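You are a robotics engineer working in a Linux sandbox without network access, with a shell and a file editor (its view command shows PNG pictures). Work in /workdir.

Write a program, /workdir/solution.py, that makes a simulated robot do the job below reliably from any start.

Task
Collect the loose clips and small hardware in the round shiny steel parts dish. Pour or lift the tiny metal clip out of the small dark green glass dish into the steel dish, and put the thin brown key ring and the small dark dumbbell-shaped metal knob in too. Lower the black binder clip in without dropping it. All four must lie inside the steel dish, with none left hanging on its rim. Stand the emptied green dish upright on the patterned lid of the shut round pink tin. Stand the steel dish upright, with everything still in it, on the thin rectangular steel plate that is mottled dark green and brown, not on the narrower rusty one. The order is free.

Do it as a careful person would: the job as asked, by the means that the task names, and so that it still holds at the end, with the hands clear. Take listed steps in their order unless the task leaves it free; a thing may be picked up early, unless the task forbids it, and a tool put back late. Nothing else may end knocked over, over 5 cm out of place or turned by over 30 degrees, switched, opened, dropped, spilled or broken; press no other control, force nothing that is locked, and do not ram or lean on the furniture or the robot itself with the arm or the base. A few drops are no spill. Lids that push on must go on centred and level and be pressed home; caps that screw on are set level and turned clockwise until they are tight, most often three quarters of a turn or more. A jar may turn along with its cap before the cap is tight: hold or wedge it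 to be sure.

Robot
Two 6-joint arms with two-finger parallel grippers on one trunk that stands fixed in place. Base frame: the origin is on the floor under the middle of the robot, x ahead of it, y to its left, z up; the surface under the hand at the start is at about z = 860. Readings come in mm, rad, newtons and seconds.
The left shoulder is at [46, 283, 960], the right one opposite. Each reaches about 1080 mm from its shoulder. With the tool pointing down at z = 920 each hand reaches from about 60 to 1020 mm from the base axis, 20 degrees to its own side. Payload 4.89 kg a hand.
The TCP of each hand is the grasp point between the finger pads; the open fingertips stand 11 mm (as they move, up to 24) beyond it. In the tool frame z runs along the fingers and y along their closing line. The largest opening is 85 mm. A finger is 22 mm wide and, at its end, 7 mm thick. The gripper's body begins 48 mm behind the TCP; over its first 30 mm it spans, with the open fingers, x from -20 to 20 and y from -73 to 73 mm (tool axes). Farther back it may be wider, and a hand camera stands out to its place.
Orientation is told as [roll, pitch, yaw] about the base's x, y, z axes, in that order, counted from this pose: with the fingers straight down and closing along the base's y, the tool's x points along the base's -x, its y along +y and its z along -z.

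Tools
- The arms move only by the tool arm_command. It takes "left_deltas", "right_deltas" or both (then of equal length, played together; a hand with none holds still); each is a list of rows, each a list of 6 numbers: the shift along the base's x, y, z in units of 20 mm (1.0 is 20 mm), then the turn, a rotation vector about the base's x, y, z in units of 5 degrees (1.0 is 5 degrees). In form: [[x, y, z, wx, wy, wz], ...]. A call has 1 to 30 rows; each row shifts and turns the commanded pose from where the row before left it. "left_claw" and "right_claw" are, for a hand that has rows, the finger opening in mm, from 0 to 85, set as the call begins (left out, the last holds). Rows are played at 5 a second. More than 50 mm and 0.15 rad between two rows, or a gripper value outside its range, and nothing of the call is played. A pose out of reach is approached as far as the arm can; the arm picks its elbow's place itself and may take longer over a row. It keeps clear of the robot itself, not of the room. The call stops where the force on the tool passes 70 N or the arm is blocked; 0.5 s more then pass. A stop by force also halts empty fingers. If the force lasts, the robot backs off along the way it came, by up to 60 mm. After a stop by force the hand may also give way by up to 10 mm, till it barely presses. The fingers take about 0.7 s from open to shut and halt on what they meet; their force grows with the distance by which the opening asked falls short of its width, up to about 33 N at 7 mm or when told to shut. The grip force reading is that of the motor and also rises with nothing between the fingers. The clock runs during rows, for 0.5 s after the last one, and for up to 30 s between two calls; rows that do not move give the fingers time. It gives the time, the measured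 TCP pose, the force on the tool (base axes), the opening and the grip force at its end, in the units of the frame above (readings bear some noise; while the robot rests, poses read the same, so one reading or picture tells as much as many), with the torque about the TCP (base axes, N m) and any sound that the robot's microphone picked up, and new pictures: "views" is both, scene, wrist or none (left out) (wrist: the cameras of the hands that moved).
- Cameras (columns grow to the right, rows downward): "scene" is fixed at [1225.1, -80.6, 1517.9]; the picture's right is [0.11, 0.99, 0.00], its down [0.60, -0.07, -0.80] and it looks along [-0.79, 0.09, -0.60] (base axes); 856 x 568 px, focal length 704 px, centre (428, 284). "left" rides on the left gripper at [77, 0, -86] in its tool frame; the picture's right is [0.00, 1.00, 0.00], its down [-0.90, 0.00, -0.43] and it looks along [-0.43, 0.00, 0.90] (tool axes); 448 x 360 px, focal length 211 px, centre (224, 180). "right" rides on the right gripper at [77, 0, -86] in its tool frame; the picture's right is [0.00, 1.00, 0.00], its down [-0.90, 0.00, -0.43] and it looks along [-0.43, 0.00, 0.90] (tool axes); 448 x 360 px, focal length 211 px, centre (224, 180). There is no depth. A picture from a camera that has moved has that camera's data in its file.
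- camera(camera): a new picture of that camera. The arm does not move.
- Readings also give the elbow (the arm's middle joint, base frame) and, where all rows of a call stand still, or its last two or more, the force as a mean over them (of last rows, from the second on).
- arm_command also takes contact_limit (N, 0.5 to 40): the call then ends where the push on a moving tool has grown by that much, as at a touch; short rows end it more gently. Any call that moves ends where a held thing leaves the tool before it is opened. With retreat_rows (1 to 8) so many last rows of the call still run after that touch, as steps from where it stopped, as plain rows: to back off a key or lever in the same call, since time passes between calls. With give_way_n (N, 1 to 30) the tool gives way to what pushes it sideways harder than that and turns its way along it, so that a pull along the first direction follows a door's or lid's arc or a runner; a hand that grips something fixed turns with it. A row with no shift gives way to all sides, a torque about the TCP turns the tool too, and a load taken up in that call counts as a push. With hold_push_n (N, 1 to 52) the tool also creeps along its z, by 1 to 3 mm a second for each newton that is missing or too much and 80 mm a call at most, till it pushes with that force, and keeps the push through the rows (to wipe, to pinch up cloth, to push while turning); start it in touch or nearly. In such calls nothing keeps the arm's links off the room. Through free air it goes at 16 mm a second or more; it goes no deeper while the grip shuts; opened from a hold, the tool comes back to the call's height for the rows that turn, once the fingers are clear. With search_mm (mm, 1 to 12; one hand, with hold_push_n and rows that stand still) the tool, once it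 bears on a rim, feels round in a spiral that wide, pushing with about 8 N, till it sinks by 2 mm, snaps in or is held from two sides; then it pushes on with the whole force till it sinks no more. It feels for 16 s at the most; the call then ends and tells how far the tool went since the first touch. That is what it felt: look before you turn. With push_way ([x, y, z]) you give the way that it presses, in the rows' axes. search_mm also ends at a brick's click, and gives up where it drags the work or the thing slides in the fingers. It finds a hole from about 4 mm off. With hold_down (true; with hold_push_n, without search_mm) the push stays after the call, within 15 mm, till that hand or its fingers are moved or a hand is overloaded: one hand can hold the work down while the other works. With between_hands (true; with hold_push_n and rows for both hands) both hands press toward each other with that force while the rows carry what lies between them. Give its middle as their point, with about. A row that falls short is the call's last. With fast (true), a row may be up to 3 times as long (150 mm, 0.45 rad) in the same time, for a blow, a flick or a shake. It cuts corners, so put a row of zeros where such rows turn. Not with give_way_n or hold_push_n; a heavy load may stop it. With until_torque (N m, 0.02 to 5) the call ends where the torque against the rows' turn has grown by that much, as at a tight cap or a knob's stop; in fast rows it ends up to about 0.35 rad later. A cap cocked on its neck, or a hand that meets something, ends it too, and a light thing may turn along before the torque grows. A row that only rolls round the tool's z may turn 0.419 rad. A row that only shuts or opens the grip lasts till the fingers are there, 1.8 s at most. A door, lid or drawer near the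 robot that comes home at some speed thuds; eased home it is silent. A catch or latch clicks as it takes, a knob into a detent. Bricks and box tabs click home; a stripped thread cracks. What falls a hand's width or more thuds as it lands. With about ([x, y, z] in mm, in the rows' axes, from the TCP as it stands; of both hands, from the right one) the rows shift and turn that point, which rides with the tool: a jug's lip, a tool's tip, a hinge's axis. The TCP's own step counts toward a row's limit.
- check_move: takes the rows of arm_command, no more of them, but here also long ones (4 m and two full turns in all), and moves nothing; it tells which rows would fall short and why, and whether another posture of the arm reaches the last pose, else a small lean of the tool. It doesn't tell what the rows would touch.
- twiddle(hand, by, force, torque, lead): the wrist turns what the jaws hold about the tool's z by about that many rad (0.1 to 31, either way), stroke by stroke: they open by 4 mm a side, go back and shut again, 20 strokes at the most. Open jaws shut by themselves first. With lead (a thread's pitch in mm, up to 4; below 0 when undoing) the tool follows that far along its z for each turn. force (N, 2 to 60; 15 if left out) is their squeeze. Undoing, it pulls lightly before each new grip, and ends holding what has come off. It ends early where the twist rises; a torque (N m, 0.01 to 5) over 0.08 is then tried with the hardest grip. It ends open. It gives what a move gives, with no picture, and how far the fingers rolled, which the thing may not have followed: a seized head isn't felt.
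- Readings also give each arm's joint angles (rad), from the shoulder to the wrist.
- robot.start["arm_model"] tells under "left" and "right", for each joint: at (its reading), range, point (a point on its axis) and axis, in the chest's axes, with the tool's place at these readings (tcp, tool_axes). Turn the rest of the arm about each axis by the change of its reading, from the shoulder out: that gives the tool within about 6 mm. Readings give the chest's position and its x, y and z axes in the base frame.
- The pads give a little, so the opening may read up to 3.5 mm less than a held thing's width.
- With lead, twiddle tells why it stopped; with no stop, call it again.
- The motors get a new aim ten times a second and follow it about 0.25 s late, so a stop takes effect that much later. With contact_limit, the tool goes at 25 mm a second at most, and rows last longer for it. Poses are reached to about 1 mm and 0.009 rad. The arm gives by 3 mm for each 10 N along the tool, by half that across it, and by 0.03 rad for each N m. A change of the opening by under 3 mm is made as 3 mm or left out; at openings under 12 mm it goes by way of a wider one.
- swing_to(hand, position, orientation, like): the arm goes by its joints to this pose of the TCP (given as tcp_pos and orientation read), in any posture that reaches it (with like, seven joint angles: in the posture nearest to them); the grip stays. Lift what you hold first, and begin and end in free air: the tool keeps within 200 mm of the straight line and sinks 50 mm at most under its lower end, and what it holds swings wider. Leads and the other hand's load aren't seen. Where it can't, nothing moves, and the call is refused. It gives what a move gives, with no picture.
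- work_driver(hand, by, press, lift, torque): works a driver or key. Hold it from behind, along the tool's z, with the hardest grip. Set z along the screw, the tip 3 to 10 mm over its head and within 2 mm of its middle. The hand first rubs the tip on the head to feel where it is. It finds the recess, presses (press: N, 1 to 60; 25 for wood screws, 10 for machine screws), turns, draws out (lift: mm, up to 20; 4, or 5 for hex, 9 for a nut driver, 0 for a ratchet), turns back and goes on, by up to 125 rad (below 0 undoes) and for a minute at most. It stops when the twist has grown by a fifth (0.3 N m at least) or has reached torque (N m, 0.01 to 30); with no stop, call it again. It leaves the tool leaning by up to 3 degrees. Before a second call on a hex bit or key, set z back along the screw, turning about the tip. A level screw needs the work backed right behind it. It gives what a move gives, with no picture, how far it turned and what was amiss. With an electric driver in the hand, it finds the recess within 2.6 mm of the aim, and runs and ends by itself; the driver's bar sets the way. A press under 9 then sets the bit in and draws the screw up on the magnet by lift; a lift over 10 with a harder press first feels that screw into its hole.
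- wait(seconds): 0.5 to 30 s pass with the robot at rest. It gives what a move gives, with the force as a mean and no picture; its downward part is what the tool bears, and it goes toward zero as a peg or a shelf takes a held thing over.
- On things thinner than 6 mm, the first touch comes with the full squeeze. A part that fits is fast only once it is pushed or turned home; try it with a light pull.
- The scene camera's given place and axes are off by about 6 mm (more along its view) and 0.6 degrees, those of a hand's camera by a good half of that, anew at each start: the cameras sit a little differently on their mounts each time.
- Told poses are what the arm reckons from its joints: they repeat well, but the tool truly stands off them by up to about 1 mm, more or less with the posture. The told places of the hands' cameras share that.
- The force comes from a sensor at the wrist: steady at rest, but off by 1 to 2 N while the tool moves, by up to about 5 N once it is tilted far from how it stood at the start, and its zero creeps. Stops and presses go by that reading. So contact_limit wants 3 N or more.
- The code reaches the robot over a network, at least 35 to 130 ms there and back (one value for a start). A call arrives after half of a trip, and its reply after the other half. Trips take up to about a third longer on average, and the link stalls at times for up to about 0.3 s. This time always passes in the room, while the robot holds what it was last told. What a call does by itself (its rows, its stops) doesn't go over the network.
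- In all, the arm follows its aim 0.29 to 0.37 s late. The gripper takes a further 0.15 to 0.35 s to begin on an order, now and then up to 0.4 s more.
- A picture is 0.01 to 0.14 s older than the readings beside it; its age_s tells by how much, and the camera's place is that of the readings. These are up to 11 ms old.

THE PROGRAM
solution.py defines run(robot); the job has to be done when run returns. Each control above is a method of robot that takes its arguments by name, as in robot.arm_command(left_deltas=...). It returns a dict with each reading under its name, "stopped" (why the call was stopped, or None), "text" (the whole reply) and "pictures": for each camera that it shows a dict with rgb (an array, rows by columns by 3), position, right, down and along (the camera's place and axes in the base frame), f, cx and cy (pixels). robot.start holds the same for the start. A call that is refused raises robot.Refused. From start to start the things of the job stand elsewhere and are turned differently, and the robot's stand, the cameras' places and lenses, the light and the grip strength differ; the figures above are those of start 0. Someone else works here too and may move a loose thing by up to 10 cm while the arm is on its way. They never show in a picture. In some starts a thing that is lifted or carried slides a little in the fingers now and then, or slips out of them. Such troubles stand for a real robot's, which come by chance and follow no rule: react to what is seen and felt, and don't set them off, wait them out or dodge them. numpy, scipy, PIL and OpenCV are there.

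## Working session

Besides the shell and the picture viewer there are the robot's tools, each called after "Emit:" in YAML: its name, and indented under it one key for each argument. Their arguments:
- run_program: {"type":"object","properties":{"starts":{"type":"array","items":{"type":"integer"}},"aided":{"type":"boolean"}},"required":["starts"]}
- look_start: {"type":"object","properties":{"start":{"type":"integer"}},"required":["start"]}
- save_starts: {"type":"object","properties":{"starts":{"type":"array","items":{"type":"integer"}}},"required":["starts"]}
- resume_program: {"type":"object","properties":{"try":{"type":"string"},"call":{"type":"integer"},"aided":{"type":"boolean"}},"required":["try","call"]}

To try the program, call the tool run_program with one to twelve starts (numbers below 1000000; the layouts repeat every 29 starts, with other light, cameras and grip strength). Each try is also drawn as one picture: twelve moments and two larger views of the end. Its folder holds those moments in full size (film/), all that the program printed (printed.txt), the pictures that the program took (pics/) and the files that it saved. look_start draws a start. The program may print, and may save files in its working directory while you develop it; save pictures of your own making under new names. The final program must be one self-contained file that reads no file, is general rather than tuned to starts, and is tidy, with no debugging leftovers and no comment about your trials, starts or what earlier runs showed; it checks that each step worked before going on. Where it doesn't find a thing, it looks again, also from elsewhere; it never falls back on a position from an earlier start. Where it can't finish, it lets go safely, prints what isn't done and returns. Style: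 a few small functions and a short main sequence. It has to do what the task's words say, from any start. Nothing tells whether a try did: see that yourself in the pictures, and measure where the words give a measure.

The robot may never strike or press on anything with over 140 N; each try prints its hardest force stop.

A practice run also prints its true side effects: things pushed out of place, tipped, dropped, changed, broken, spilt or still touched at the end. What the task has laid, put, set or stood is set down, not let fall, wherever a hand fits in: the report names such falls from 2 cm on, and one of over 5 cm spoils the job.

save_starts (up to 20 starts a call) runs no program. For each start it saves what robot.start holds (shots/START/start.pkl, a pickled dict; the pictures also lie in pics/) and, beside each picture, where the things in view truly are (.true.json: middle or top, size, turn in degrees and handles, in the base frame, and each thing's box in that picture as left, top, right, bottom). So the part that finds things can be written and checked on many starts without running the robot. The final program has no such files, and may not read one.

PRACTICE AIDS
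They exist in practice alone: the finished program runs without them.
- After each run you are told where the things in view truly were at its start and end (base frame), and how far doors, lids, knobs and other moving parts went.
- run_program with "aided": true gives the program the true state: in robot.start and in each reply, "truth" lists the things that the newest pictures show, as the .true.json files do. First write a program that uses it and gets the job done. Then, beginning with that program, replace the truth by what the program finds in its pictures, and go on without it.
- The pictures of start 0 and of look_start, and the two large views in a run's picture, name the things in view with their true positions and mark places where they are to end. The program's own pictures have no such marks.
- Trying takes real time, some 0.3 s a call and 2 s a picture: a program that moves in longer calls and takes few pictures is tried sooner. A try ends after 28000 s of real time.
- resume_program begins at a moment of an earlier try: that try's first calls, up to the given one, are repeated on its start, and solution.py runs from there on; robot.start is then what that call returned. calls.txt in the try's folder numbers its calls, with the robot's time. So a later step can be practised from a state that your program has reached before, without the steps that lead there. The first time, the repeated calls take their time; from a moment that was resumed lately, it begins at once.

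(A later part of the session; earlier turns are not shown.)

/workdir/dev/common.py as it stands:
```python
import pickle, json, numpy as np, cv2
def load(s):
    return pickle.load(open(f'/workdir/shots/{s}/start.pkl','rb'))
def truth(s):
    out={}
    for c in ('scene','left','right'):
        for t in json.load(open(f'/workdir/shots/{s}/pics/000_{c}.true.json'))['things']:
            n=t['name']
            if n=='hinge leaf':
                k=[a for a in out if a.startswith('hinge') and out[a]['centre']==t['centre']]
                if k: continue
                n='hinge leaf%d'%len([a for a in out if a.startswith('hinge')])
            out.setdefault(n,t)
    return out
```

```bash
cd /workdir/dev; sed -n '/^steel parts/,/^supply/p;/^spring scale/,/^steel parts/p;/^tin lid/,$p;/^thin white/,/^tin lid/p' layouts.txt; python3 -c "
from common import *
for s in range(29):
    d=load(s); p=d['pictures']['scene']; print(s,d['left_tcp_pos'],d['right_tcp_pos'],d['left_orientation'],d['right_orientation'],p['position'],p['along'],p['f'],d['pictures']['left']['f'],d['pictures']['right']['f'], d['chest position'])
"
```

```text
spring scale
   1 [716.0, 23.0, 904.0] [52.0, 85.0, 88.0] 84.0 0 [860.0, 948.0]  
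   2 [666.0, -27.0, 904.0] [52.0, 85.0, 88.0] 84.0 0 [860.0, 948.0]  
   3 [766.0, 73.0, 904.0] [52.0, 85.0, 88.0] 84.0 0 [860.0, 948.0]  
   4 [716.0, 23.0, 904.0] [52.0, 85.0, 88.0] 84.0 0 [860.0, 948.0]  
   6 [766.0, 23.0, 904.0] [52.0, 85.0, 88.0] 84.0 0 [860.0, 948.0]  
   7 [666.0, 23.0, 904.0] [52.0, 85.0, 88.0] 84.0 0 [860.0, 948.0]  
   8 [766.0, 73.0, 904.0] [52.0, 85.0, 88.0] 84.0 0 [860.0, 948.0]  
   9 [716.0, -27.0, 904.0] [52.0, 85.0, 88.0] 84.0 0 [860.0, 948.0]  
   10 [766.0, -27.0, 904.0] [52.0, 85.0, 88.0] 84.0 0 [860.0, 948.0]  
   11 [716.0, 23.0, 904.0] [52.0, 85.0, 88.0] 84.0 0 [860.0, 948.0]  
   12 [666.0, 73.0, 904.0] [52.0, 85.0, 88.0] 84.0 0 [860.0, 948.0]  
   17 [766.0, 23.0, 904.0] [52.0, 85.0, 88.0] 84.0 0 [860.0, 948.0]  
   18 [716.0, 23.0, 904.0] [52.0, 85.0, 88.0] 84.0 0 [860.0, 948.0]  
   19 [716.0, -27.0, 904.0] [52.0, 85.0, 88.0] 84.0 0 [860.0, 948.0]  
   20 [766.0, 23.0, 904.0] [52.0, 85.0, 88.0] 84.0 0 [860.0, 948.0]  
   21 [666.0, 23.0, 904.0] [52.0, 85.0, 88.0] 84.0 0 [860.0, 948.0]  
   22 [766.0, 23.0, 904.0] [52.0, 85.0, 88.0] 84.0 0 [860.0, 948.0]  
   23 [716.0, 23.0, 904.0] [52.0, 85.0, 88.0] 84.0 0 [860.0, 948.0]  
   25 [716.0, 23.0, 904.0] [52.0, 85.0, 88.0] 84.0 0 [860.0, 948.0]  
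   26 [666.0, 73.0, 904.0] [52.0, 85.0, 88.0] 84.0 0 [860.0, 948.0]  
   27 [716.0, 23.0, 904.0] [52.0, 85.0, 88.0] 84.0 0 [860.0, 948.0]  
   28 [716.0, -27.0, 904.0] [52.0, 85.0, 88.0] 84.0 0 [860.0, 948.0]  
steel parts dish
steel parts dish
   0 [340.0, -30.0, 881.0] [150.0, 146.0, 42.0] -106.0 0 [860.0, 902.0]  
   1 [454.0, -31.0, 881.0] [150.0, 146.0, 42.0] -30.0 0 [860.0, 902.0]  
   2 [358.0, -26.0, 881.0] [150.0, 146.0, 42.0] 51.0 0 [860.0, 902.0]  
   3 [399.0, 139.0, 881.0] [150.0, 146.0, 42.0] -127.0 0 [860.0, 902.0]  
   4 [372.0, 43.0, 881.0] [150.0, 146.0, 42.0] -124.0 0 [860.0, 902.0]  
   5 [289.0, 136.0, 881.0] [150.0, 146.0, 42.0] 164.0 0 [860.0, 902.0]  
   6 [556.0, -35.0, 881.0] [150.0, 146.0, 42.0] -93.0 0 [860.0, 902.0]  
   7 [309.0, 39.0, 881.0] [150.0, 146.0, 42.0] -176.0 0 [860.0, 902.0]  
   8 [417.0, 22.0, 881.0] [150.0, 146.0, 42.0] -5.0 0 [860.0, 902.0]  
   9 [393.0, 29.0, 881.0] [150.0, 146.0, 42.0] 86.0 0 [860.0, 902.0]  
   10 [509.0, -82.0, 881.0] [150.0, 146.0, 42.0] -159.0 0 [860.0, 902.0]  
   11 [447.0, 8.0, 881.0] [150.0, 146.0, 42.0] -94.0 0 [860.0, 902.0]  
   12 [388.0, -34.0, 881.0] [150.0, 146.0, 42.0] 125.0 0 [860.0, 902.0]  
   13 [471.0, -26.0, 881.0] [150.0, 146.0, 42.0] 173.0 0 [860.0, 902.0]  
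   14 [506.0, 112.0, 881.0] [150.0, 146.0, 42.0] -178.0 0 [860.0, 902.0]  
   15 [377.0, 85.0, 881.0] [150.0, 146.0, 42.0] -4.0 0 [860.0, 902.0]  
   16 [353.0, -55.0, 881.0] [150.0, 146.0, 42.0] 49.0 0 [860.0, 902.0]  
   17 [477.0, -13.0, 881.0] [150.0, 146.0, 42.0] 78.0 0 [860.0, 902.0]  
   18 [358.0, -43.0, 881.0] [150.0, 146.0, 42.0] 35.0 0 [860.0, 902.0]  
   19 [423.0, -18.0, 881.0] [150.0, 146.0, 42.0] 101.0 0 [860.0, 902.0]  
   20 [492.0, -10.0, 881.0] [150.0, 146.0, 42.0] 161.0 0 [860.0, 902.0]  
   21 [301.0, 136.0, 881.0] [150.0, 146.0, 42.0] -157.0 0 [860.0, 902.0]  
   22 [542.0, -89.0, 881.0] [150.0, 146.0, 42.0] -18.0 0 [860.0, 902.0]  
   23 [346.0, 153.0, 881.0] [150.0, 146.0, 42.0] 113.0 0 [860.0, 902.0]  
   24 [388.0, 55.0, 881.0] [150.0, 146.0, 42.0] 83.0 0 [860.0, 902.0]  
   25 [375.0, 110.0, 881.0] [150.0, 146.0, 42.0] 25.0 0 [860.0, 902.0]  
   26 [331.0, 128.0, 881.0] [150.0, 146.0, 42.0] 34.0 0 [860.0, 902.0]  
   27 [378.0, 4.0, 881.0] [150.0, 146.0, 42.0] 113.0 0 [860.0, 902.0]  
   28 [343.0, 126.0, 881.0] [150.0, 146.0, 42.0] -175.0 0 [860.0, 902.0]  
supply switch
thin white lead
   4 [777.0, -106.0, 868.0] None None None None  
   8 [827.0, -56.0, 868.0] None None None None  
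   9 [777.0, -156.0, 868.0] None None None None  
   11 [777.0, -106.0, 868.0] None None None None  
   19 [777.0, -156.0, 868.0] None None None None  
   23 [777.0, -106.0, 868.0] None None None None  
   26 [727.0, -56.0, 868.0] None None None None  
   27 [777.0, -106.0, 868.0] None None None None  
tin lid
tin lid
   0 [682.0, 323.0, 876.0] [110.0, 110.0, 7.0] 90.0 0 [872.0, 879.0]  
   1 [682.0, 323.0, 876.0] [110.0, 110.0, 7.0] 90.0 0 [872.0, 879.0]  
   2 [632.0, 273.0, 876.0] [110.0, 110.0, 7.0] 90.0 0 [872.0, 879.0]  
   3 [732.0, 373.0, 876.0] [110.0, 110.0, 7.0] 90.0 0 [872.0, 879.0]  
   4 [682.0, 323.0, 876.0] [110.0, 110.0, 7.0] 90.0 0 [872.0, 879.0]  
   5 [632.0, 373.0, 876.0] [110.0, 110.0, 7.0] 90.0 0 [872.0, 879.0]  
   6 [732.0, 323.0, 876.0] [110.0, 110.0, 7.0] 90.0 0 [872.0, 879.0]  
   7 [632.0, 323.0, 876.0] [110.0, 110.0, 7.0] 90.0 0 [872.0, 879.0]  
   8 [732.0, 373.0, 876.0] [110.0, 110.0, 7.0] 90.0 0 [872.0, 879.0]  
   9 [682.0, 273.0, 876.0] [110.0, 110.0, 7.0] 90.0 0 [872.0, 879.0]  
   10 [732.0, 273.0, 876.0] [110.0, 110.0, 7.0] 90.0 0 [872.0, 879.0]  
   11 [682.0, 323.0, 876.0] [110.0, 110.0, 7.0] 90.0 0 [872.0, 879.0]  
   12 [632.0, 373.0, 876.0] [110.0, 110.0, 7.0] 90.0 0 [872.0, 879.0]  
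   13 [682.0, 323.0, 876.0] [110.0, 110.0, 7.0] 90.0 0 [872.0, 879.0]  
   14 [732.0, 373.0, 876.0] [110.0, 110.0, 7.0] 90.0 0 [872.0, 879.0]  
   15 [682.0, 373.0, 876.0] [110.0, 110.0, 7.0] 90.0 0 [872.0, 879.0]  
   16 [682.0, 273.0, 876.0] [110.0, 110.0, 7.0] 90.0 0 [872.0, 879.0]  
   17 [732.0, 323.0, 876.0] [110.0, 110.0, 7.0] 90.0 0 [872.0, 879.0]  
   18 [682.0, 323.0, 876.0] [110.0, 110.0, 7.0] 90.0 0 [872.0, 879.0]  
   19 [682.0, 273.0, 876.0] [110.0, 110.0, 7.0] 90.0 0 [872.0, 879.0]  
   20 [732.0, 323.0, 876.0] [110.0, 110.0, 7.0] 90.0 0 [872.0, 879.0]  
   21 [632.0, 323.0, 876.0] [110.0, 110.0, 7.0] 90.0 0 [872.0, 879.0]  
   22 [732.0, 323.0, 876.0] [110.0, 110.0, 7.0] 90.0 0 [872.0, 879.0]  
   23 [682.0, 323.0, 876.0] [110.0, 110.0, 7.0] 90.0 0 [872.0, 879.0]  
   24 [682.0, 323.0, 876.0] [110.0, 110.0, 7.0] 90.0 0 [872.0, 879.0]  
   25 [682.0, 323.0, 876.0] [110.0, 110.0, 7.0] 90.0 0 [872.0, 879.0]  
   26 [632.0, 373.0, 876.0] [110.0, 110.0, 7.0] 90.0 0 [872.0, 879.0]  
   27 [682.0, 323.0, 876.0] [110.0, 110.0, 7.0] 90.0 0 [872.0, 879.0]  
   28 [682.0, 273.0, 876.0] [110.0, 110.0, 7.0] 90.0 0 [872.0, 879.0]  
white signal lead
   1 [792.0, 74.0, 866.0] None None None None  
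   28 [792.0, 24.0, 866.0] None None None None  
wrapped cable hank
   1 [779.0, 225.0, 882.0] [188.0, 206.0, 45.0] 90.0 0 [860.0, 904.0]  
   5 [729.0, 275.0, 882.0] [188.0, 206.0, 45.0] 90.0 0 [860.0, 904.0]  
   7 [729.0, 225.0, 882.0] [188.0, 206.0, 45.0] 90.0 0 [860.0, 904.0]  
   20 [829.0, 225.0, 882.0] [188.0, 206.0, 45.0] 90.0 0 [860.0, 904.0]  
   28 [779.0, 175.0, 882.0] [188.0, 206.0, 45.0] 90.0 0 [860.0, 904.0]  
0 [507.5, 238.7, 1170.6] [500.6, -252.4, 1119.4] [0.0, 0.0, 0.0] [0.0, 0.0, 0.0] [1225.1  -80.6 1517.9] [-0.7928  0.0874 -0.6031] 703.7 210.7 210.7 [-0.1, 0.0, 960.1]
1 [577.2, 237.3, 1113.4] [502.3, -247.6, 1219.9] [0.0, 0.002, -0.002] [0.002, 0.002, 0.002] [1218.7 -272.4 1491.8] [-0.7749  0.2543 -0.5786] 768.1 210.7 210.7 [-0.0, 0.1, 960.1]
2 [532.0, 176.7, 1193.0] [486.9, -276.8, 1153.4] [0.0, 0.0, 0.0] [0.0, 0.0, 0.002] [1049.7  669.3 1813.1] [-0.4759 -0.5557 -0.6817] 780.3 210.7 210.7 [0.2, -0.0, 960.1]
3 [489.6, 272.9, 1222.4] [466.1, -87.7, 1164.3] [0.0, 0.002, -0.002] [0.0, 0.002, 0.0] [1216.3   10.3 1699.9] [-0.6964 -0.03   -0.717 ] 731.0 210.7 210.7 [-0.1, 0.1, 959.9]
4 [521.9, 205.4, 1187.4] [527.7, -187.9, 1160.6] [0.0, 0.0, 0.0] [0.0, 0.002, 0.0] [ 991.4 -102.8 1729.6] [-0.5984  0.1215 -0.7919] 711.4 210.7 210.7 [-0.0, 0.1, 960.1]
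5 [564.0, 389.9, 1150.1] [459.9, -113.1, 1215.4] [0.0, 0.002, 0.002] [0.0, 0.002, 0.003] [1072.  -319.2 1533.7] [-0.6831  0.3528 -0.6395] 696.4 210.7 210.7 [-0.1, -0.0, 959.9]
6 [517.7, 215.4, 1214.9] [528.2, -187.4, 1172.7] [0.0, 0.0, 0.0] [0.0, 0.003, 0.0] [1213.4  229.4 1554.4] [-0.7152 -0.2167 -0.6644] 704.8 210.7 210.7 [-0.0, -0.1, 959.9]
7 [505.0, 243.0, 1196.1] [444.6, -165.6, 1208.4] [0.0, 0.0, 0.0] [0.001, -0.002, 0.0] [1070.5 -201.5 1673.3] [-0.6688  0.1486 -0.7284] 663.5 210.7 210.7 [0.2, 0.1, 960.0]
8 [507.1, 238.2, 1201.1] [541.0, -147.3, 1131.8] [-0.002, 0.002, -0.002] [0.0, 0.0, 0.0] [1031.5 -488.  1486.3] [-0.589   0.5161 -0.6219] 614.9 210.7 210.7 [0.0, 0.1, 959.9]
9 [510.8, 231.7, 1211.3] [530.7, -179.8, 1172.9] [0.0, -0.002, 0.0] [0.0, 0.0, 0.0] [1203.1 -326.  2042.3] [-0.5643  0.1932 -0.8026] 780.3 210.7 210.7 [0.0, -0.0, 960.0]
10 [446.9, 159.6, 1206.4] [508.6, -235.6, 1184.5] [0.002, 0.0, -0.002] [0.0, 0.0, 0.002] [ 749.7  644.7 1610.5] [-0.2281 -0.6735 -0.7031] 580.9 210.7 210.7 [-0.1, -0.0, 959.8]
11 [500.7, 249.9, 1221.9] [533.6, -170.1, 1136.3] [0.0, -0.002, 0.0] [0.0, 0.002, 0.0] [1183.6  277.1 1626.8] [-0.6385 -0.3297 -0.6954] 714.3 210.7 210.7 [-0.1, 0.1, 960.0]
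12 [526.2, 191.6, 1164.4] [521.1, -207.0, 1114.7] [-0.002, 0.002, 0.0] [0.0, -0.002, 0.0] [1112.8 -257.3 1499.4] [-0.7352  0.2924 -0.6116] 745.9 210.7 210.7 [-0.1, -0.1, 960.1]
13 [494.5, 265.0, 1119.0] [568.7, -256.0, 1171.6] [0.0, 0.0, 0.0] [0.0, 0.0, 0.0] [1484.4 -346.1 1666.3] [-0.7857  0.2588 -0.5618] 780.3 210.7 210.7 [-0.2, 0.1, 960.2]
14 [555.8, 411.7, 1123.0] [379.3, -80.5, 1218.3] [0.0, 0.0, 0.0] [0.0, 0.0, 0.0] [1188.2 -198.8 1579. ] [-0.7328  0.2632 -0.6275] 780.3 210.7 210.7 [-0.1, -0.1, 960.1]
15 [482.8, 285.5, 1215.8] [517.8, -214.6, 1199.4] [0.0, 0.0, 0.0] [0.0, 0.0, 0.0] [1156.5  476.2 1539.3] [-0.6175 -0.485  -0.6193] 671.6 210.7 210.7 [0.0, 0.0, 960.3]
16 [558.7, 210.9, 1118.8] [585.4, -291.9, 1137.3] [0.002, 0.0, 0.0] [0.0, 0.0, 0.0] [1137.9 -124.6 1580.5] [-0.7494  0.0501 -0.6602] 715.3 210.7 210.7 [-0.0, 0.2, 960.1]
17 [511.3, 229.5, 1197.8] [510.9, -230.8, 1201.9] [0.0, 0.0, 0.0] [0.0, 0.0, 0.0] [1044.2 -135.8 1761.2] [-0.5942  0.0888 -0.7994] 708.0 210.7 210.7 [-0.0, -0.2, 960.1]
18 [526.8, 191.3, 1137.0] [522.7, -202.3, 1171.7] [0.0, 0.0, 0.0] [0.0, 0.0, 0.0] [ 967.2   33.9 1725.9] [-0.5762  0.0073 -0.8173] 634.6 210.7 210.7 [0.0, -0.0, 959.8]
19 [458.3, 119.0, 1202.3] [585.8, -247.5, 1166.5] [0.0, 0.0, -0.002] [0.0, 0.0, 0.0] [1105.3   34.5 1683.3] [-0.6445 -0.1111 -0.7565] 685.3 210.7 210.7 [0.2, -0.1, 960.1]
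20 [563.9, 244.0, 1131.6] [442.6, -170.0, 1211.9] [-0.003, 0.002, 0.004] [0.0, -0.001, 0.002] [1002.4 -105.6 1747.9] [-0.5269  0.136  -0.839 ] 717.8 210.7 210.7 [0.0, 0.1, 960.0]
21 [529.7, 292.1, 1138.0] [548.4, -115.9, 1146.8] [0.0, 0.0, 0.0] [0.0, -0.002, 0.0] [1206.6  -33.1 1475.9] [-0.84    0.0126 -0.5424] 735.7 210.7 210.7 [-0.0, 0.1, 959.8]
22 [452.6, 140.6, 1194.2] [511.4, -229.0, 1221.4] [0.0, 0.002, 0.0] [0.0, 0.001, 0.0] [1019.3 -628.2 1481.4] [-0.5006  0.6078 -0.6165] 586.0 210.7 210.7 [-0.0, 0.0, 959.9]
23 [494.0, 265.3, 1196.3] [535.0, -167.3, 1183.4] [0.0, -0.003, 0.0] [0.0, -0.002, -0.002] [1115.8  432.3 1497.8] [-0.6303 -0.4826 -0.6081] 642.2 210.7 210.7 [0.1, 0.2, 960.0]
24 [516.3, 217.8, 1190.2] [562.0, -255.4, 1181.3] [0.0, 0.0, 0.0] [0.0, 0.0, 0.0] [1319.2 -224.  1888. ] [-0.6834  0.188  -0.7054] 780.3 210.7 210.7 [0.2, 0.0, 959.9]
25 [500.3, 253.2, 1169.4] [462.8, -105.0, 1167.5] [0.0, 0.0, 0.0] [0.0, -0.002, 0.0] [ 844.4 -289.4 1736.5] [-0.4474  0.2759 -0.8507] 729.6 210.7 210.7 [-0.0, -0.0, 959.8]
26 [466.6, 311.0, 1213.5] [469.3, -67.3, 1169.5] [0.0, 0.0, 0.002] [0.0, -0.002, 0.002] [1107.   254.6 1559.4] [-0.7158 -0.2124 -0.6653] 670.6 210.7 210.7 [0.0, -0.0, 959.9]
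27 [525.4, 196.0, 1182.9] [530.5, -181.8, 1189.3] [0.0, 0.0, 0.0] [0.0, 0.0, 0.0] [1018.6 -419.1 1617.2] [-0.5547  0.374  -0.7433] 622.1 210.7 210.7 [-0.2, 0.0, 960.0]
28 [522.3, 203.1, 1133.0] [509.9, -232.5, 1222.4] [0.0, -0.002, 0.0] [0.0, 0.0, 0.0] [1053.8  812.8 1833.7] [-0.3948 -0.6372 -0.6619] 780.3 210.7 210.7 [-0.1, -0.1, 960.0]
```

View /workdir/dev/m0.png

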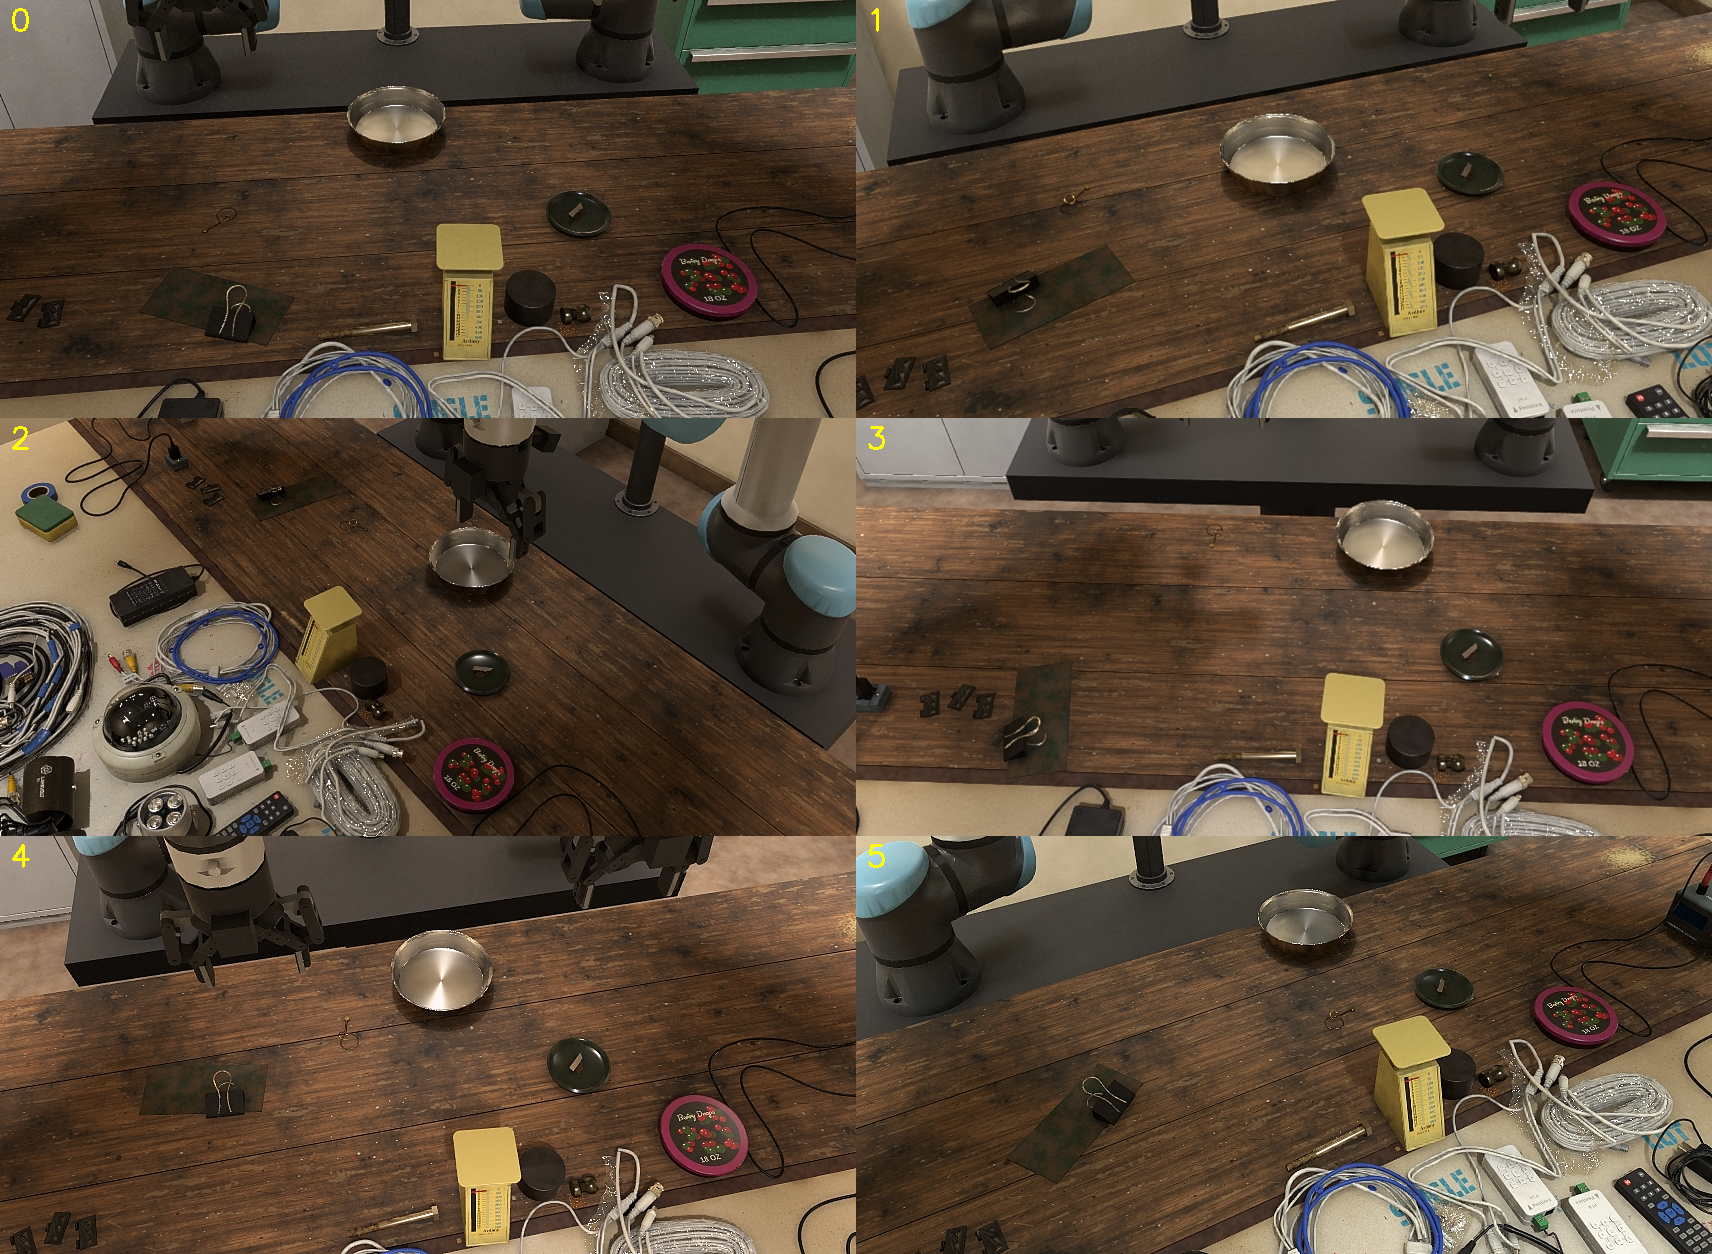

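View /workdir/dev/m6.png

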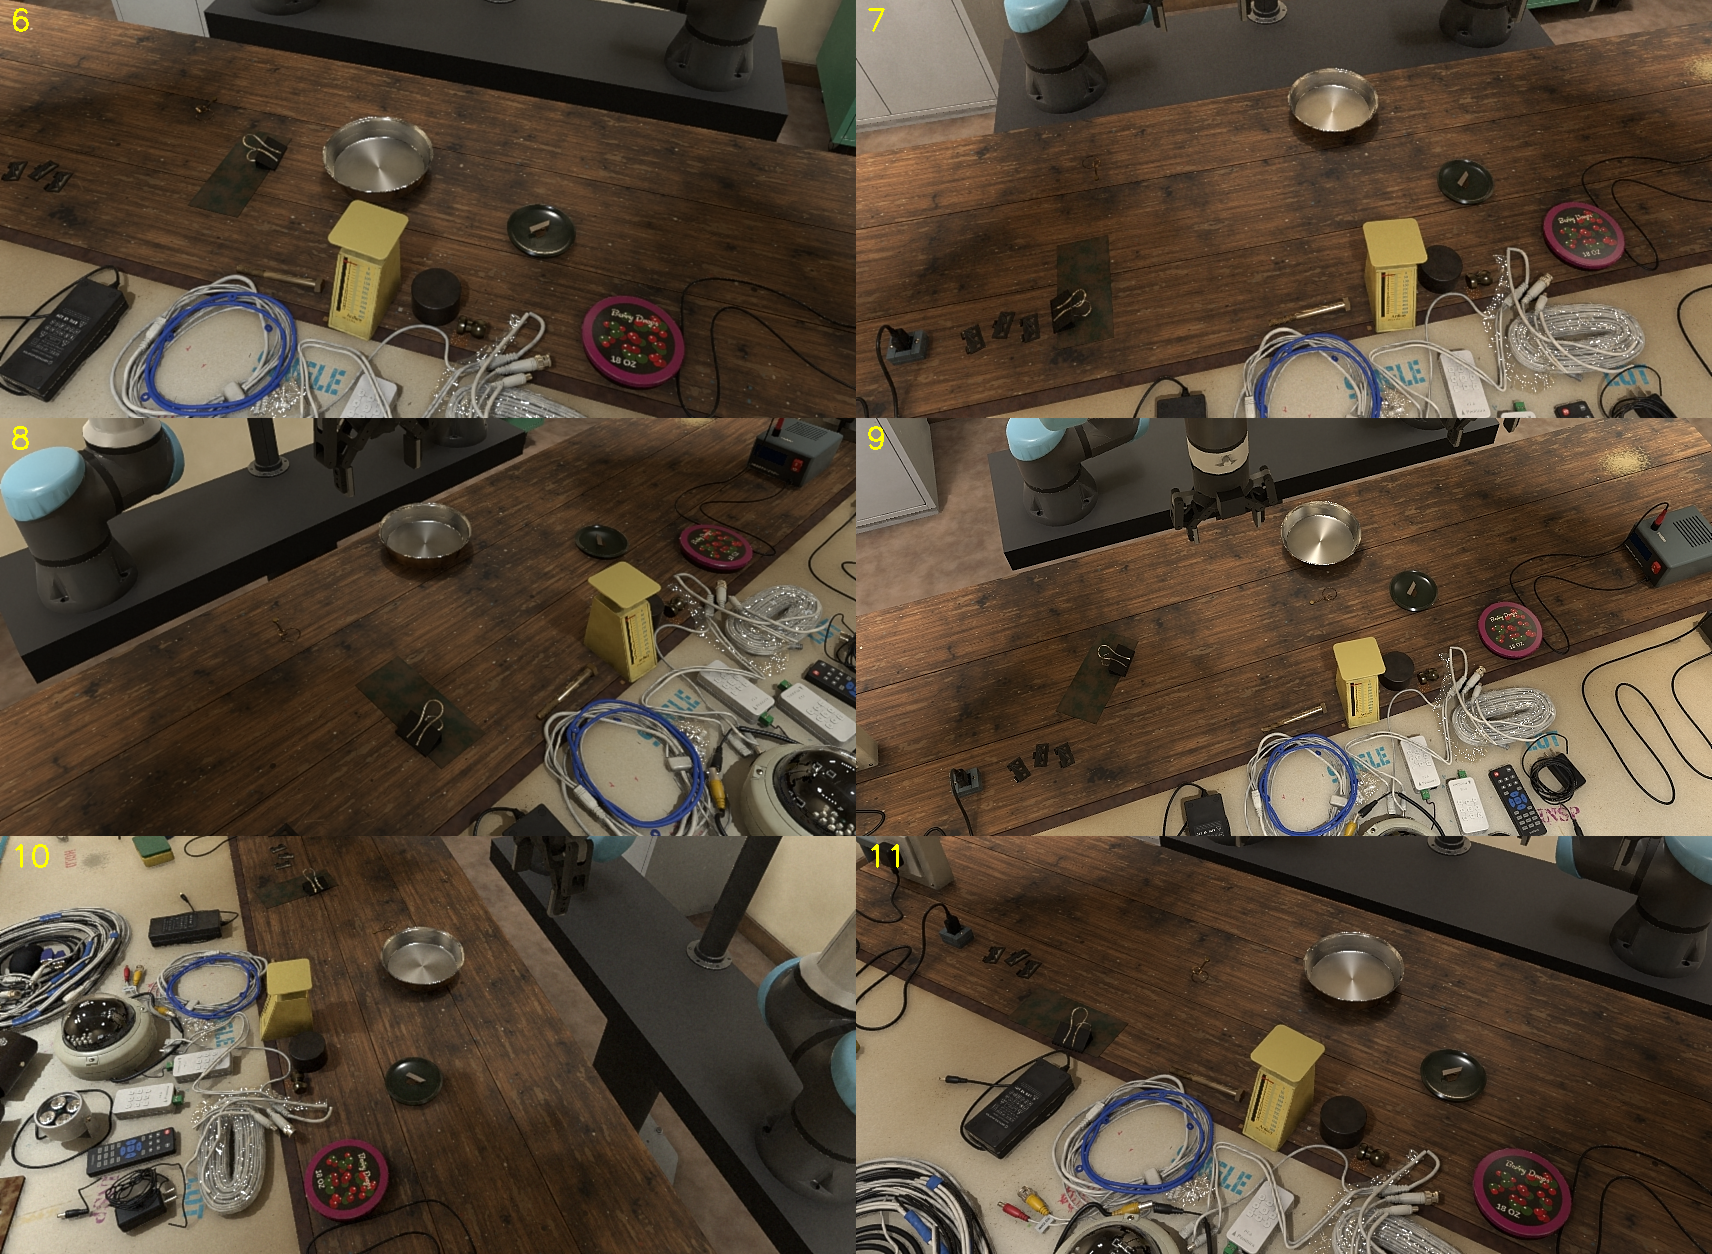

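View /workdir/dev/m12.png

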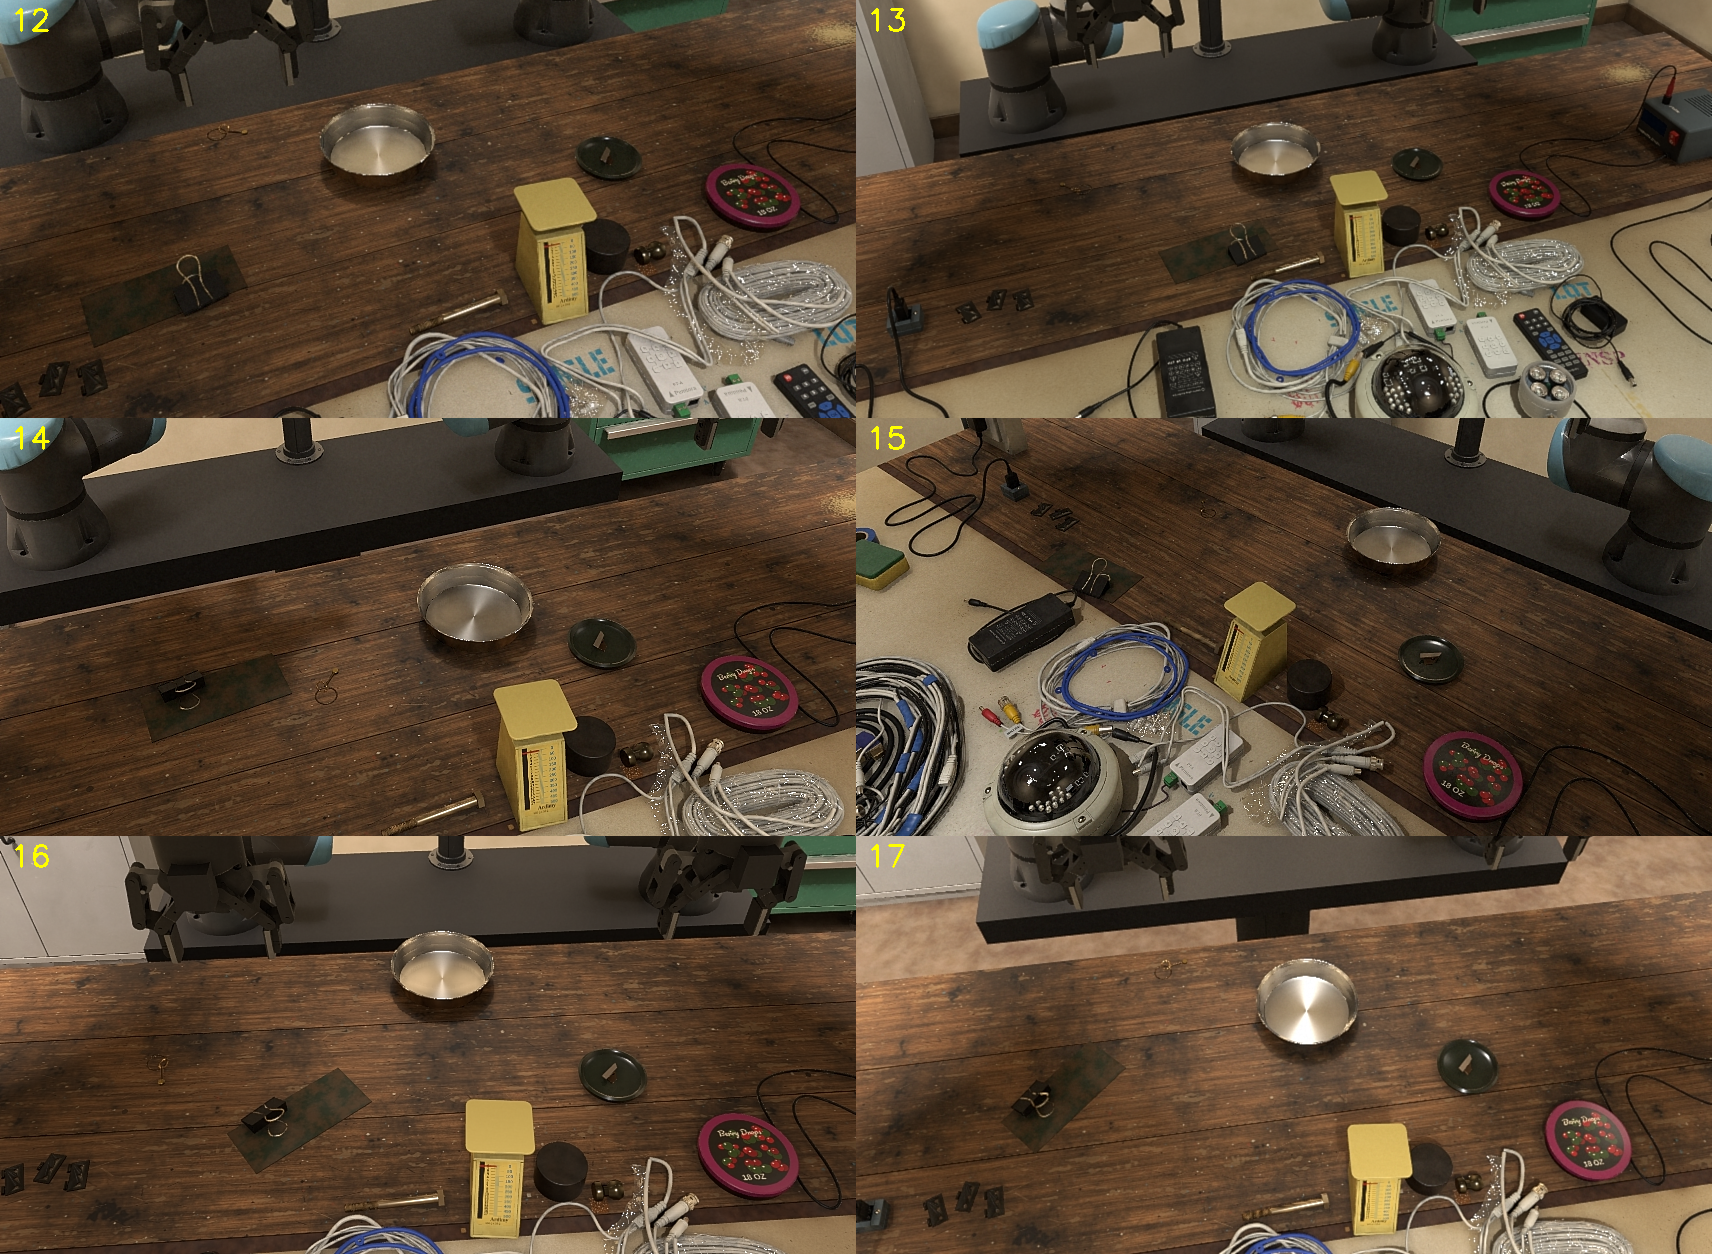

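```bash
cd /workdir; cat > dev/lib.py <<'EOF'
import numpy as np, cv2, pickle
from scipy.spatial.transform import Rotation as Rot

class Arm:
    def __init__(s, robot, side):
        s.robot, s.side = robot, side
        s.r = robot.start
    def get(s, k): return np.array(s.r[f'{s.side}_{k}'], float)
    @property
    def pos(s): return s.get('tcp_pos')
    @property
    def rot(s): return Rot.from_euler('xyz', s.get('orientation'))
    def rows(s, rows, claw=None, **kw):
        a = {f'{s.side}_deltas': [list(map(float, r)) for r in rows]}
        if claw is not None: a[f'{s.side}_claw'] = float(claw)
        s.r = s.robot.arm_command(**a, **kw)
        return s.r
    def go(s, p=None, yaw=None, rot=None, step=45, claw=None, **kw):
        p = s.pos if p is None else np.array(p, float)
        if rot is None: rot = s.rot if yaw is None else Rot.from_euler('z', yaw, degrees=True)
        d = p - s.pos
        w = (rot * s.rot.inv()).as_rotvec()
        n = int(max(1, np.ceil(np.linalg.norm(d) / step), np.ceil(np.linalg.norm(w) / 0.14)))
        row = np.r_[d / 20, np.degrees(w) / 5] / n
        while n > 30:
            s.rows([row] * 30, claw); n -= 30
        return s.rows([row] * n, claw, **kw)
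    def grip(s, w, n=1, **kw):
        return s.rows([[0] * 6] * n, w, **kw)
    def show(s, tag=''):
        print(tag, s.side, 't', s.r['t'], 'pos', s.pos, 'ori', s.get('orientation'), 'F', s.get('ft_force'), 'T', s.get('ft_torque'), 'open', s.get('opening'), 'gf', s.get('gripper_force'), 'stop', s.r['stopped'])

def things(r, T=None):
    T = {} if T is None else T
    tr = r.get('truth')
    if tr:
        for t in (tr['things'] if isinstance(tr, dict) and 'things' in tr else tr):
            T[t['name']] = t
    return T
EOF
cat > dev/e1.py <<'EOF'
def run(robot):
    print(robot.start.get('truth'))
    T = things(robot.start)
    L, R = Arm(robot, 'left'), Arm(robot, 'right')
    def visit(a, name):
        c = np.array(T[name]['centre'])
        a.go([c[0], c[1], 1020], 0, views='wrist'); a.show(name)
        a.go([c[0], c[1], 940], 0, views='wrist'); a.show(name)
        if name in ('key ring','binder clip','dark green dish'):
            a.go([c[0]+30, c[1], 905], 0, views='wrist'); a.show(name)
            a.go([c[0], c[1]+30, 905], 90, views='wrist'); a.show(name)
            a.go([c[0], c[1]-30, 905], -90, views='wrist'); a.show(name)
        a.go([c[0], c[1], 1020], 0)
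    for n in ('key ring', 'binder clip', 'steel parts dish'): visit(R, n)
    print(R.r['text'])
    R.go([400, -300, 1020], 0)
    for n in ('dark green dish', 'metal knob', 'tin lid'): visit(L, n)
    for w in (85, 60, 40, 25, 12, 0):
        R.go([400, -300, 892], 0, claw=w)
        R.grip(w); R.show('free')
        R.go([400, -300, 865], 0, step=2, contact_limit=4); R.show('touch %d' % w)
        print(R.r['text'])
    R.go([400, -300, 1020], 0, views='wrist')
EOF
cat dev/lib.py dev/e1.py > solution.py
```

```text
(no output)
```

Emit:
run_program:
  starts: [0]
  aided: true

```text
start 0: the program ran to its end; ended at 88 s after 47 calls; force stops 0; side effects: none; picture: runs/003_start0/film.png
truly, at the start (base frame, mm): binder clip middle [682.0, -239.0, 871.0], turned 73.0 degrees; steel parts dish middle [340.0, -30.0, 881.0], turned -106.0 degrees; metal clip middle [550.0, 200.0, 868.0], turned 90.0 degrees; key ring middle [511.0, -279.0, 864.0], turned -36.0 degrees; metal knob middle [716.0, 151.0, 871.0], turned 90.0 degrees; dark green dish middle [550.0, 200.0, 866.0], turned 90.0 degrees; tin lid middle [682.0, 323.0, 876.0], turned 90.0 degrees; green steel plate middle [654.0, -263.0, 861.0], turned 62.0 degrees; clip jaw middle [547.0, 197.0, 872.0], turned to -0.0 degrees (shut 0.0, open 25.0); clip handle middle [693.0, -243.0, 873.0], turned to -0.0 degrees (shut 0.0, open 32.0); scale pan middle [695.0, 25.0, 972.0], slid to 0.0 (shut 0.0, open 20.0); hinge leaf middle [650.0, -452.0, 862.0], turned 98.0 degrees; round tin middle [682.0, 323.0, 869.0], turned 90.0 degrees; long bolt middle [711.0, -87.0, 868.0], turned 90.0 degrees; round steel block middle [692.0, 101.0, 877.0], turned 90.0 degrees; hinge leaf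 middle [638.0, -488.0, 862.0], turned 76.0 degrees
truly, at the end (base frame, mm): binder clip middle [682.0, -239.0, 871.0], turned 73.0 degrees; steel parts dish middle [340.0, -30.0, 881.0], turned -106.0 degrees; metal clip middle [550.0, 200.0, 868.0], turned 90.0 degrees; key ring middle [548.0, -243.0, 864.0], turned -35.0 degrees; metal knob middle [716.0, 151.0, 871.0], turned 90.0 degrees; dark green dish middle [550.0, 200.0, 866.0], turned 90.0 degrees; tin lid middle [682.0, 323.0, 876.0], turned 90.0 degrees; green steel plate middle [654.0, -263.0, 861.0], turned 62.0 degrees; round tin middle [682.0, 323.0, 869.0], turned 90.0 degrees; black power test lead middle [629.0, 482.0, 883.0]; wrapped cable hank middle [779.0, 225.0, 882.0], turned 90.0 degrees; clip jaw middle [547.0, 197.0, 872.0], turned to -0.0 degrees (shut 0.0, open 25.0); round steel block middle [692.0, 101.0, 877.0], turned 90.0 degrees; black video test lead middle [884.0, 490.0, 874.0]; scale pan middle [695.0, 25.0, 972.0], slid to 0.0 (shut 0.0, open 20.0); white signal lead middle [792.0, 74.0, 866.0]
truly, parts that move: clip jaw turns from 0 (shut) to 25 (open) degrees: -0 at the start, -0 to -0 on the way, -0 at the end; clip handle turns from 0 (shut) to 32 (open) degrees: -0 at the start, -0 to -0 on the way, -0 at the end; scale pan slides from 0 (shut) to 20 (open) mm: 0 at the start, 0 to 0 on the way, 0 at the end; up key slides from 0 (shut) to 1 (open) mm: -0 at the start, -0 to -0 on the way, -0 at the end; right key slides from 0 (shut) to 1 (open) mm: -0 at the start, -0 to -0 on the way, -0 at the end
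.1 -0.2  1.2] T [ 0.01 -0.02  0.02] open 12.2 gf 0.0 stop stopped in row 7 (right hand): the force on the tool changed by as much as was asked; the commanded pose now lies on the row's line, as far along as the tool got
t: 82.5
left_tcp_pos: [681.5, 323.0, 1019.8]
left_orientation: [-0.005, -0.002, 0.007]
left_ft_force: [0.1, -0.3, 0.0]
left_ft_torque: [0.05, 0.02, -0.01]
left_opening: 85.3
left_gripper_force: 0.0
left_joint angles: [-0.063, 0.323, 0.0, 1.508, 1.833, 1.566, -0.054]
left_elbow: [194.9, 421.1, 1362.8]
right_tcp_pos: [400.4, -299.9, 884.1]
right_orientation: [0.0, 0.003, 0.0]
right_ft_force: [0.1, -0.2, 1.2]
right_ft_torque: [0.01, -0.02, 0.02]
right_opening: 12.2
right_gripper_force: 0.0
right_joint angles: [-0.042, -0.148, 0.0, 2.423, 2.272, 1.571, -0.04]
right_elbow: [-2.0, -410.2, 1379.9]
right joints allow a turn about the tool's z of: [2.967, -2.967]
chest position: [-0.1, 0.0, 960.1]
chest axes: [[1.0, 0.0, 0.0], [0.0, 1.0, 0.0], [0.0, 0.0, 1.0]]
stopped in row 7 (right hand): the force on the tool changed by as much as was asked; the commanded pose now lies on the row's line, as far along as the tool got
free right t 84.8 pos [ 399.1 -299.6  891.5] ori [ 0.    -0.005  0.   ] F [ 0.5  0.8 -0.2] T [-0.12  0.08  0.  ] open 0.0 gf 24.3 stop None
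touch 0 right t 86.7 pos [ 399.7 -299.7  883.7] ori [ 0.    -0.004  0.   ] F [ 0.4 -0.1  0.8] T [0.01 0.03 0.  ] open 0.0 gf 24.4 stop stopped in row 7 (right hand): the force on the tool changed by as much as was asked; the commanded pose now lies on the row's line, as far along as the tool got
t: 86.7
left_tcp_pos: [681.5, 323.0, 1019.8]
left_orientation: [-0.005, -0.002, 0.007]
left_ft_force: [0.0, 0.0, 0.0]
left_ft_torque: [0.0, -0.01, 0.0]
left_opening: 85.3
left_gripper_force: 0.1
left_joint angles: [-0.063, 0.323, 0.0, 1.508, 1.833, 1.566, -0.054]
left_elbow: [194.9, 421.1, 1362.8]
right_tcp_pos: [399.7, -299.7, 883.7]
right_orientation: [0.0, -0.004, 0.0]
right_ft_force: [0.4, -0.1, 0.8]
right_ft_torque: [0.01, 0.03, 0.0]
right_opening: 0.0
right_gripper_force: 24.4
right_joint angles: [-0.04, -0.152, 0.0, 2.431, 2.283, 1.571, -0.04]
right_elbow: [-4.1, -410.1, 1379.9]
right joints allow a turn about the tool's z of: [2.967, -2.967]
chest position: [-0.1, 0.0, 960.1]
chest axes: [[1.0, 0.0, 0.0], [0.0, 1.0, 0.0], [0.0, 0.0, 1.0]]
stopped in row 7 (right hand): the force on the tool changed by as much as was asked; the commanded pose now lies on the row's line, as far along as the tool got
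```

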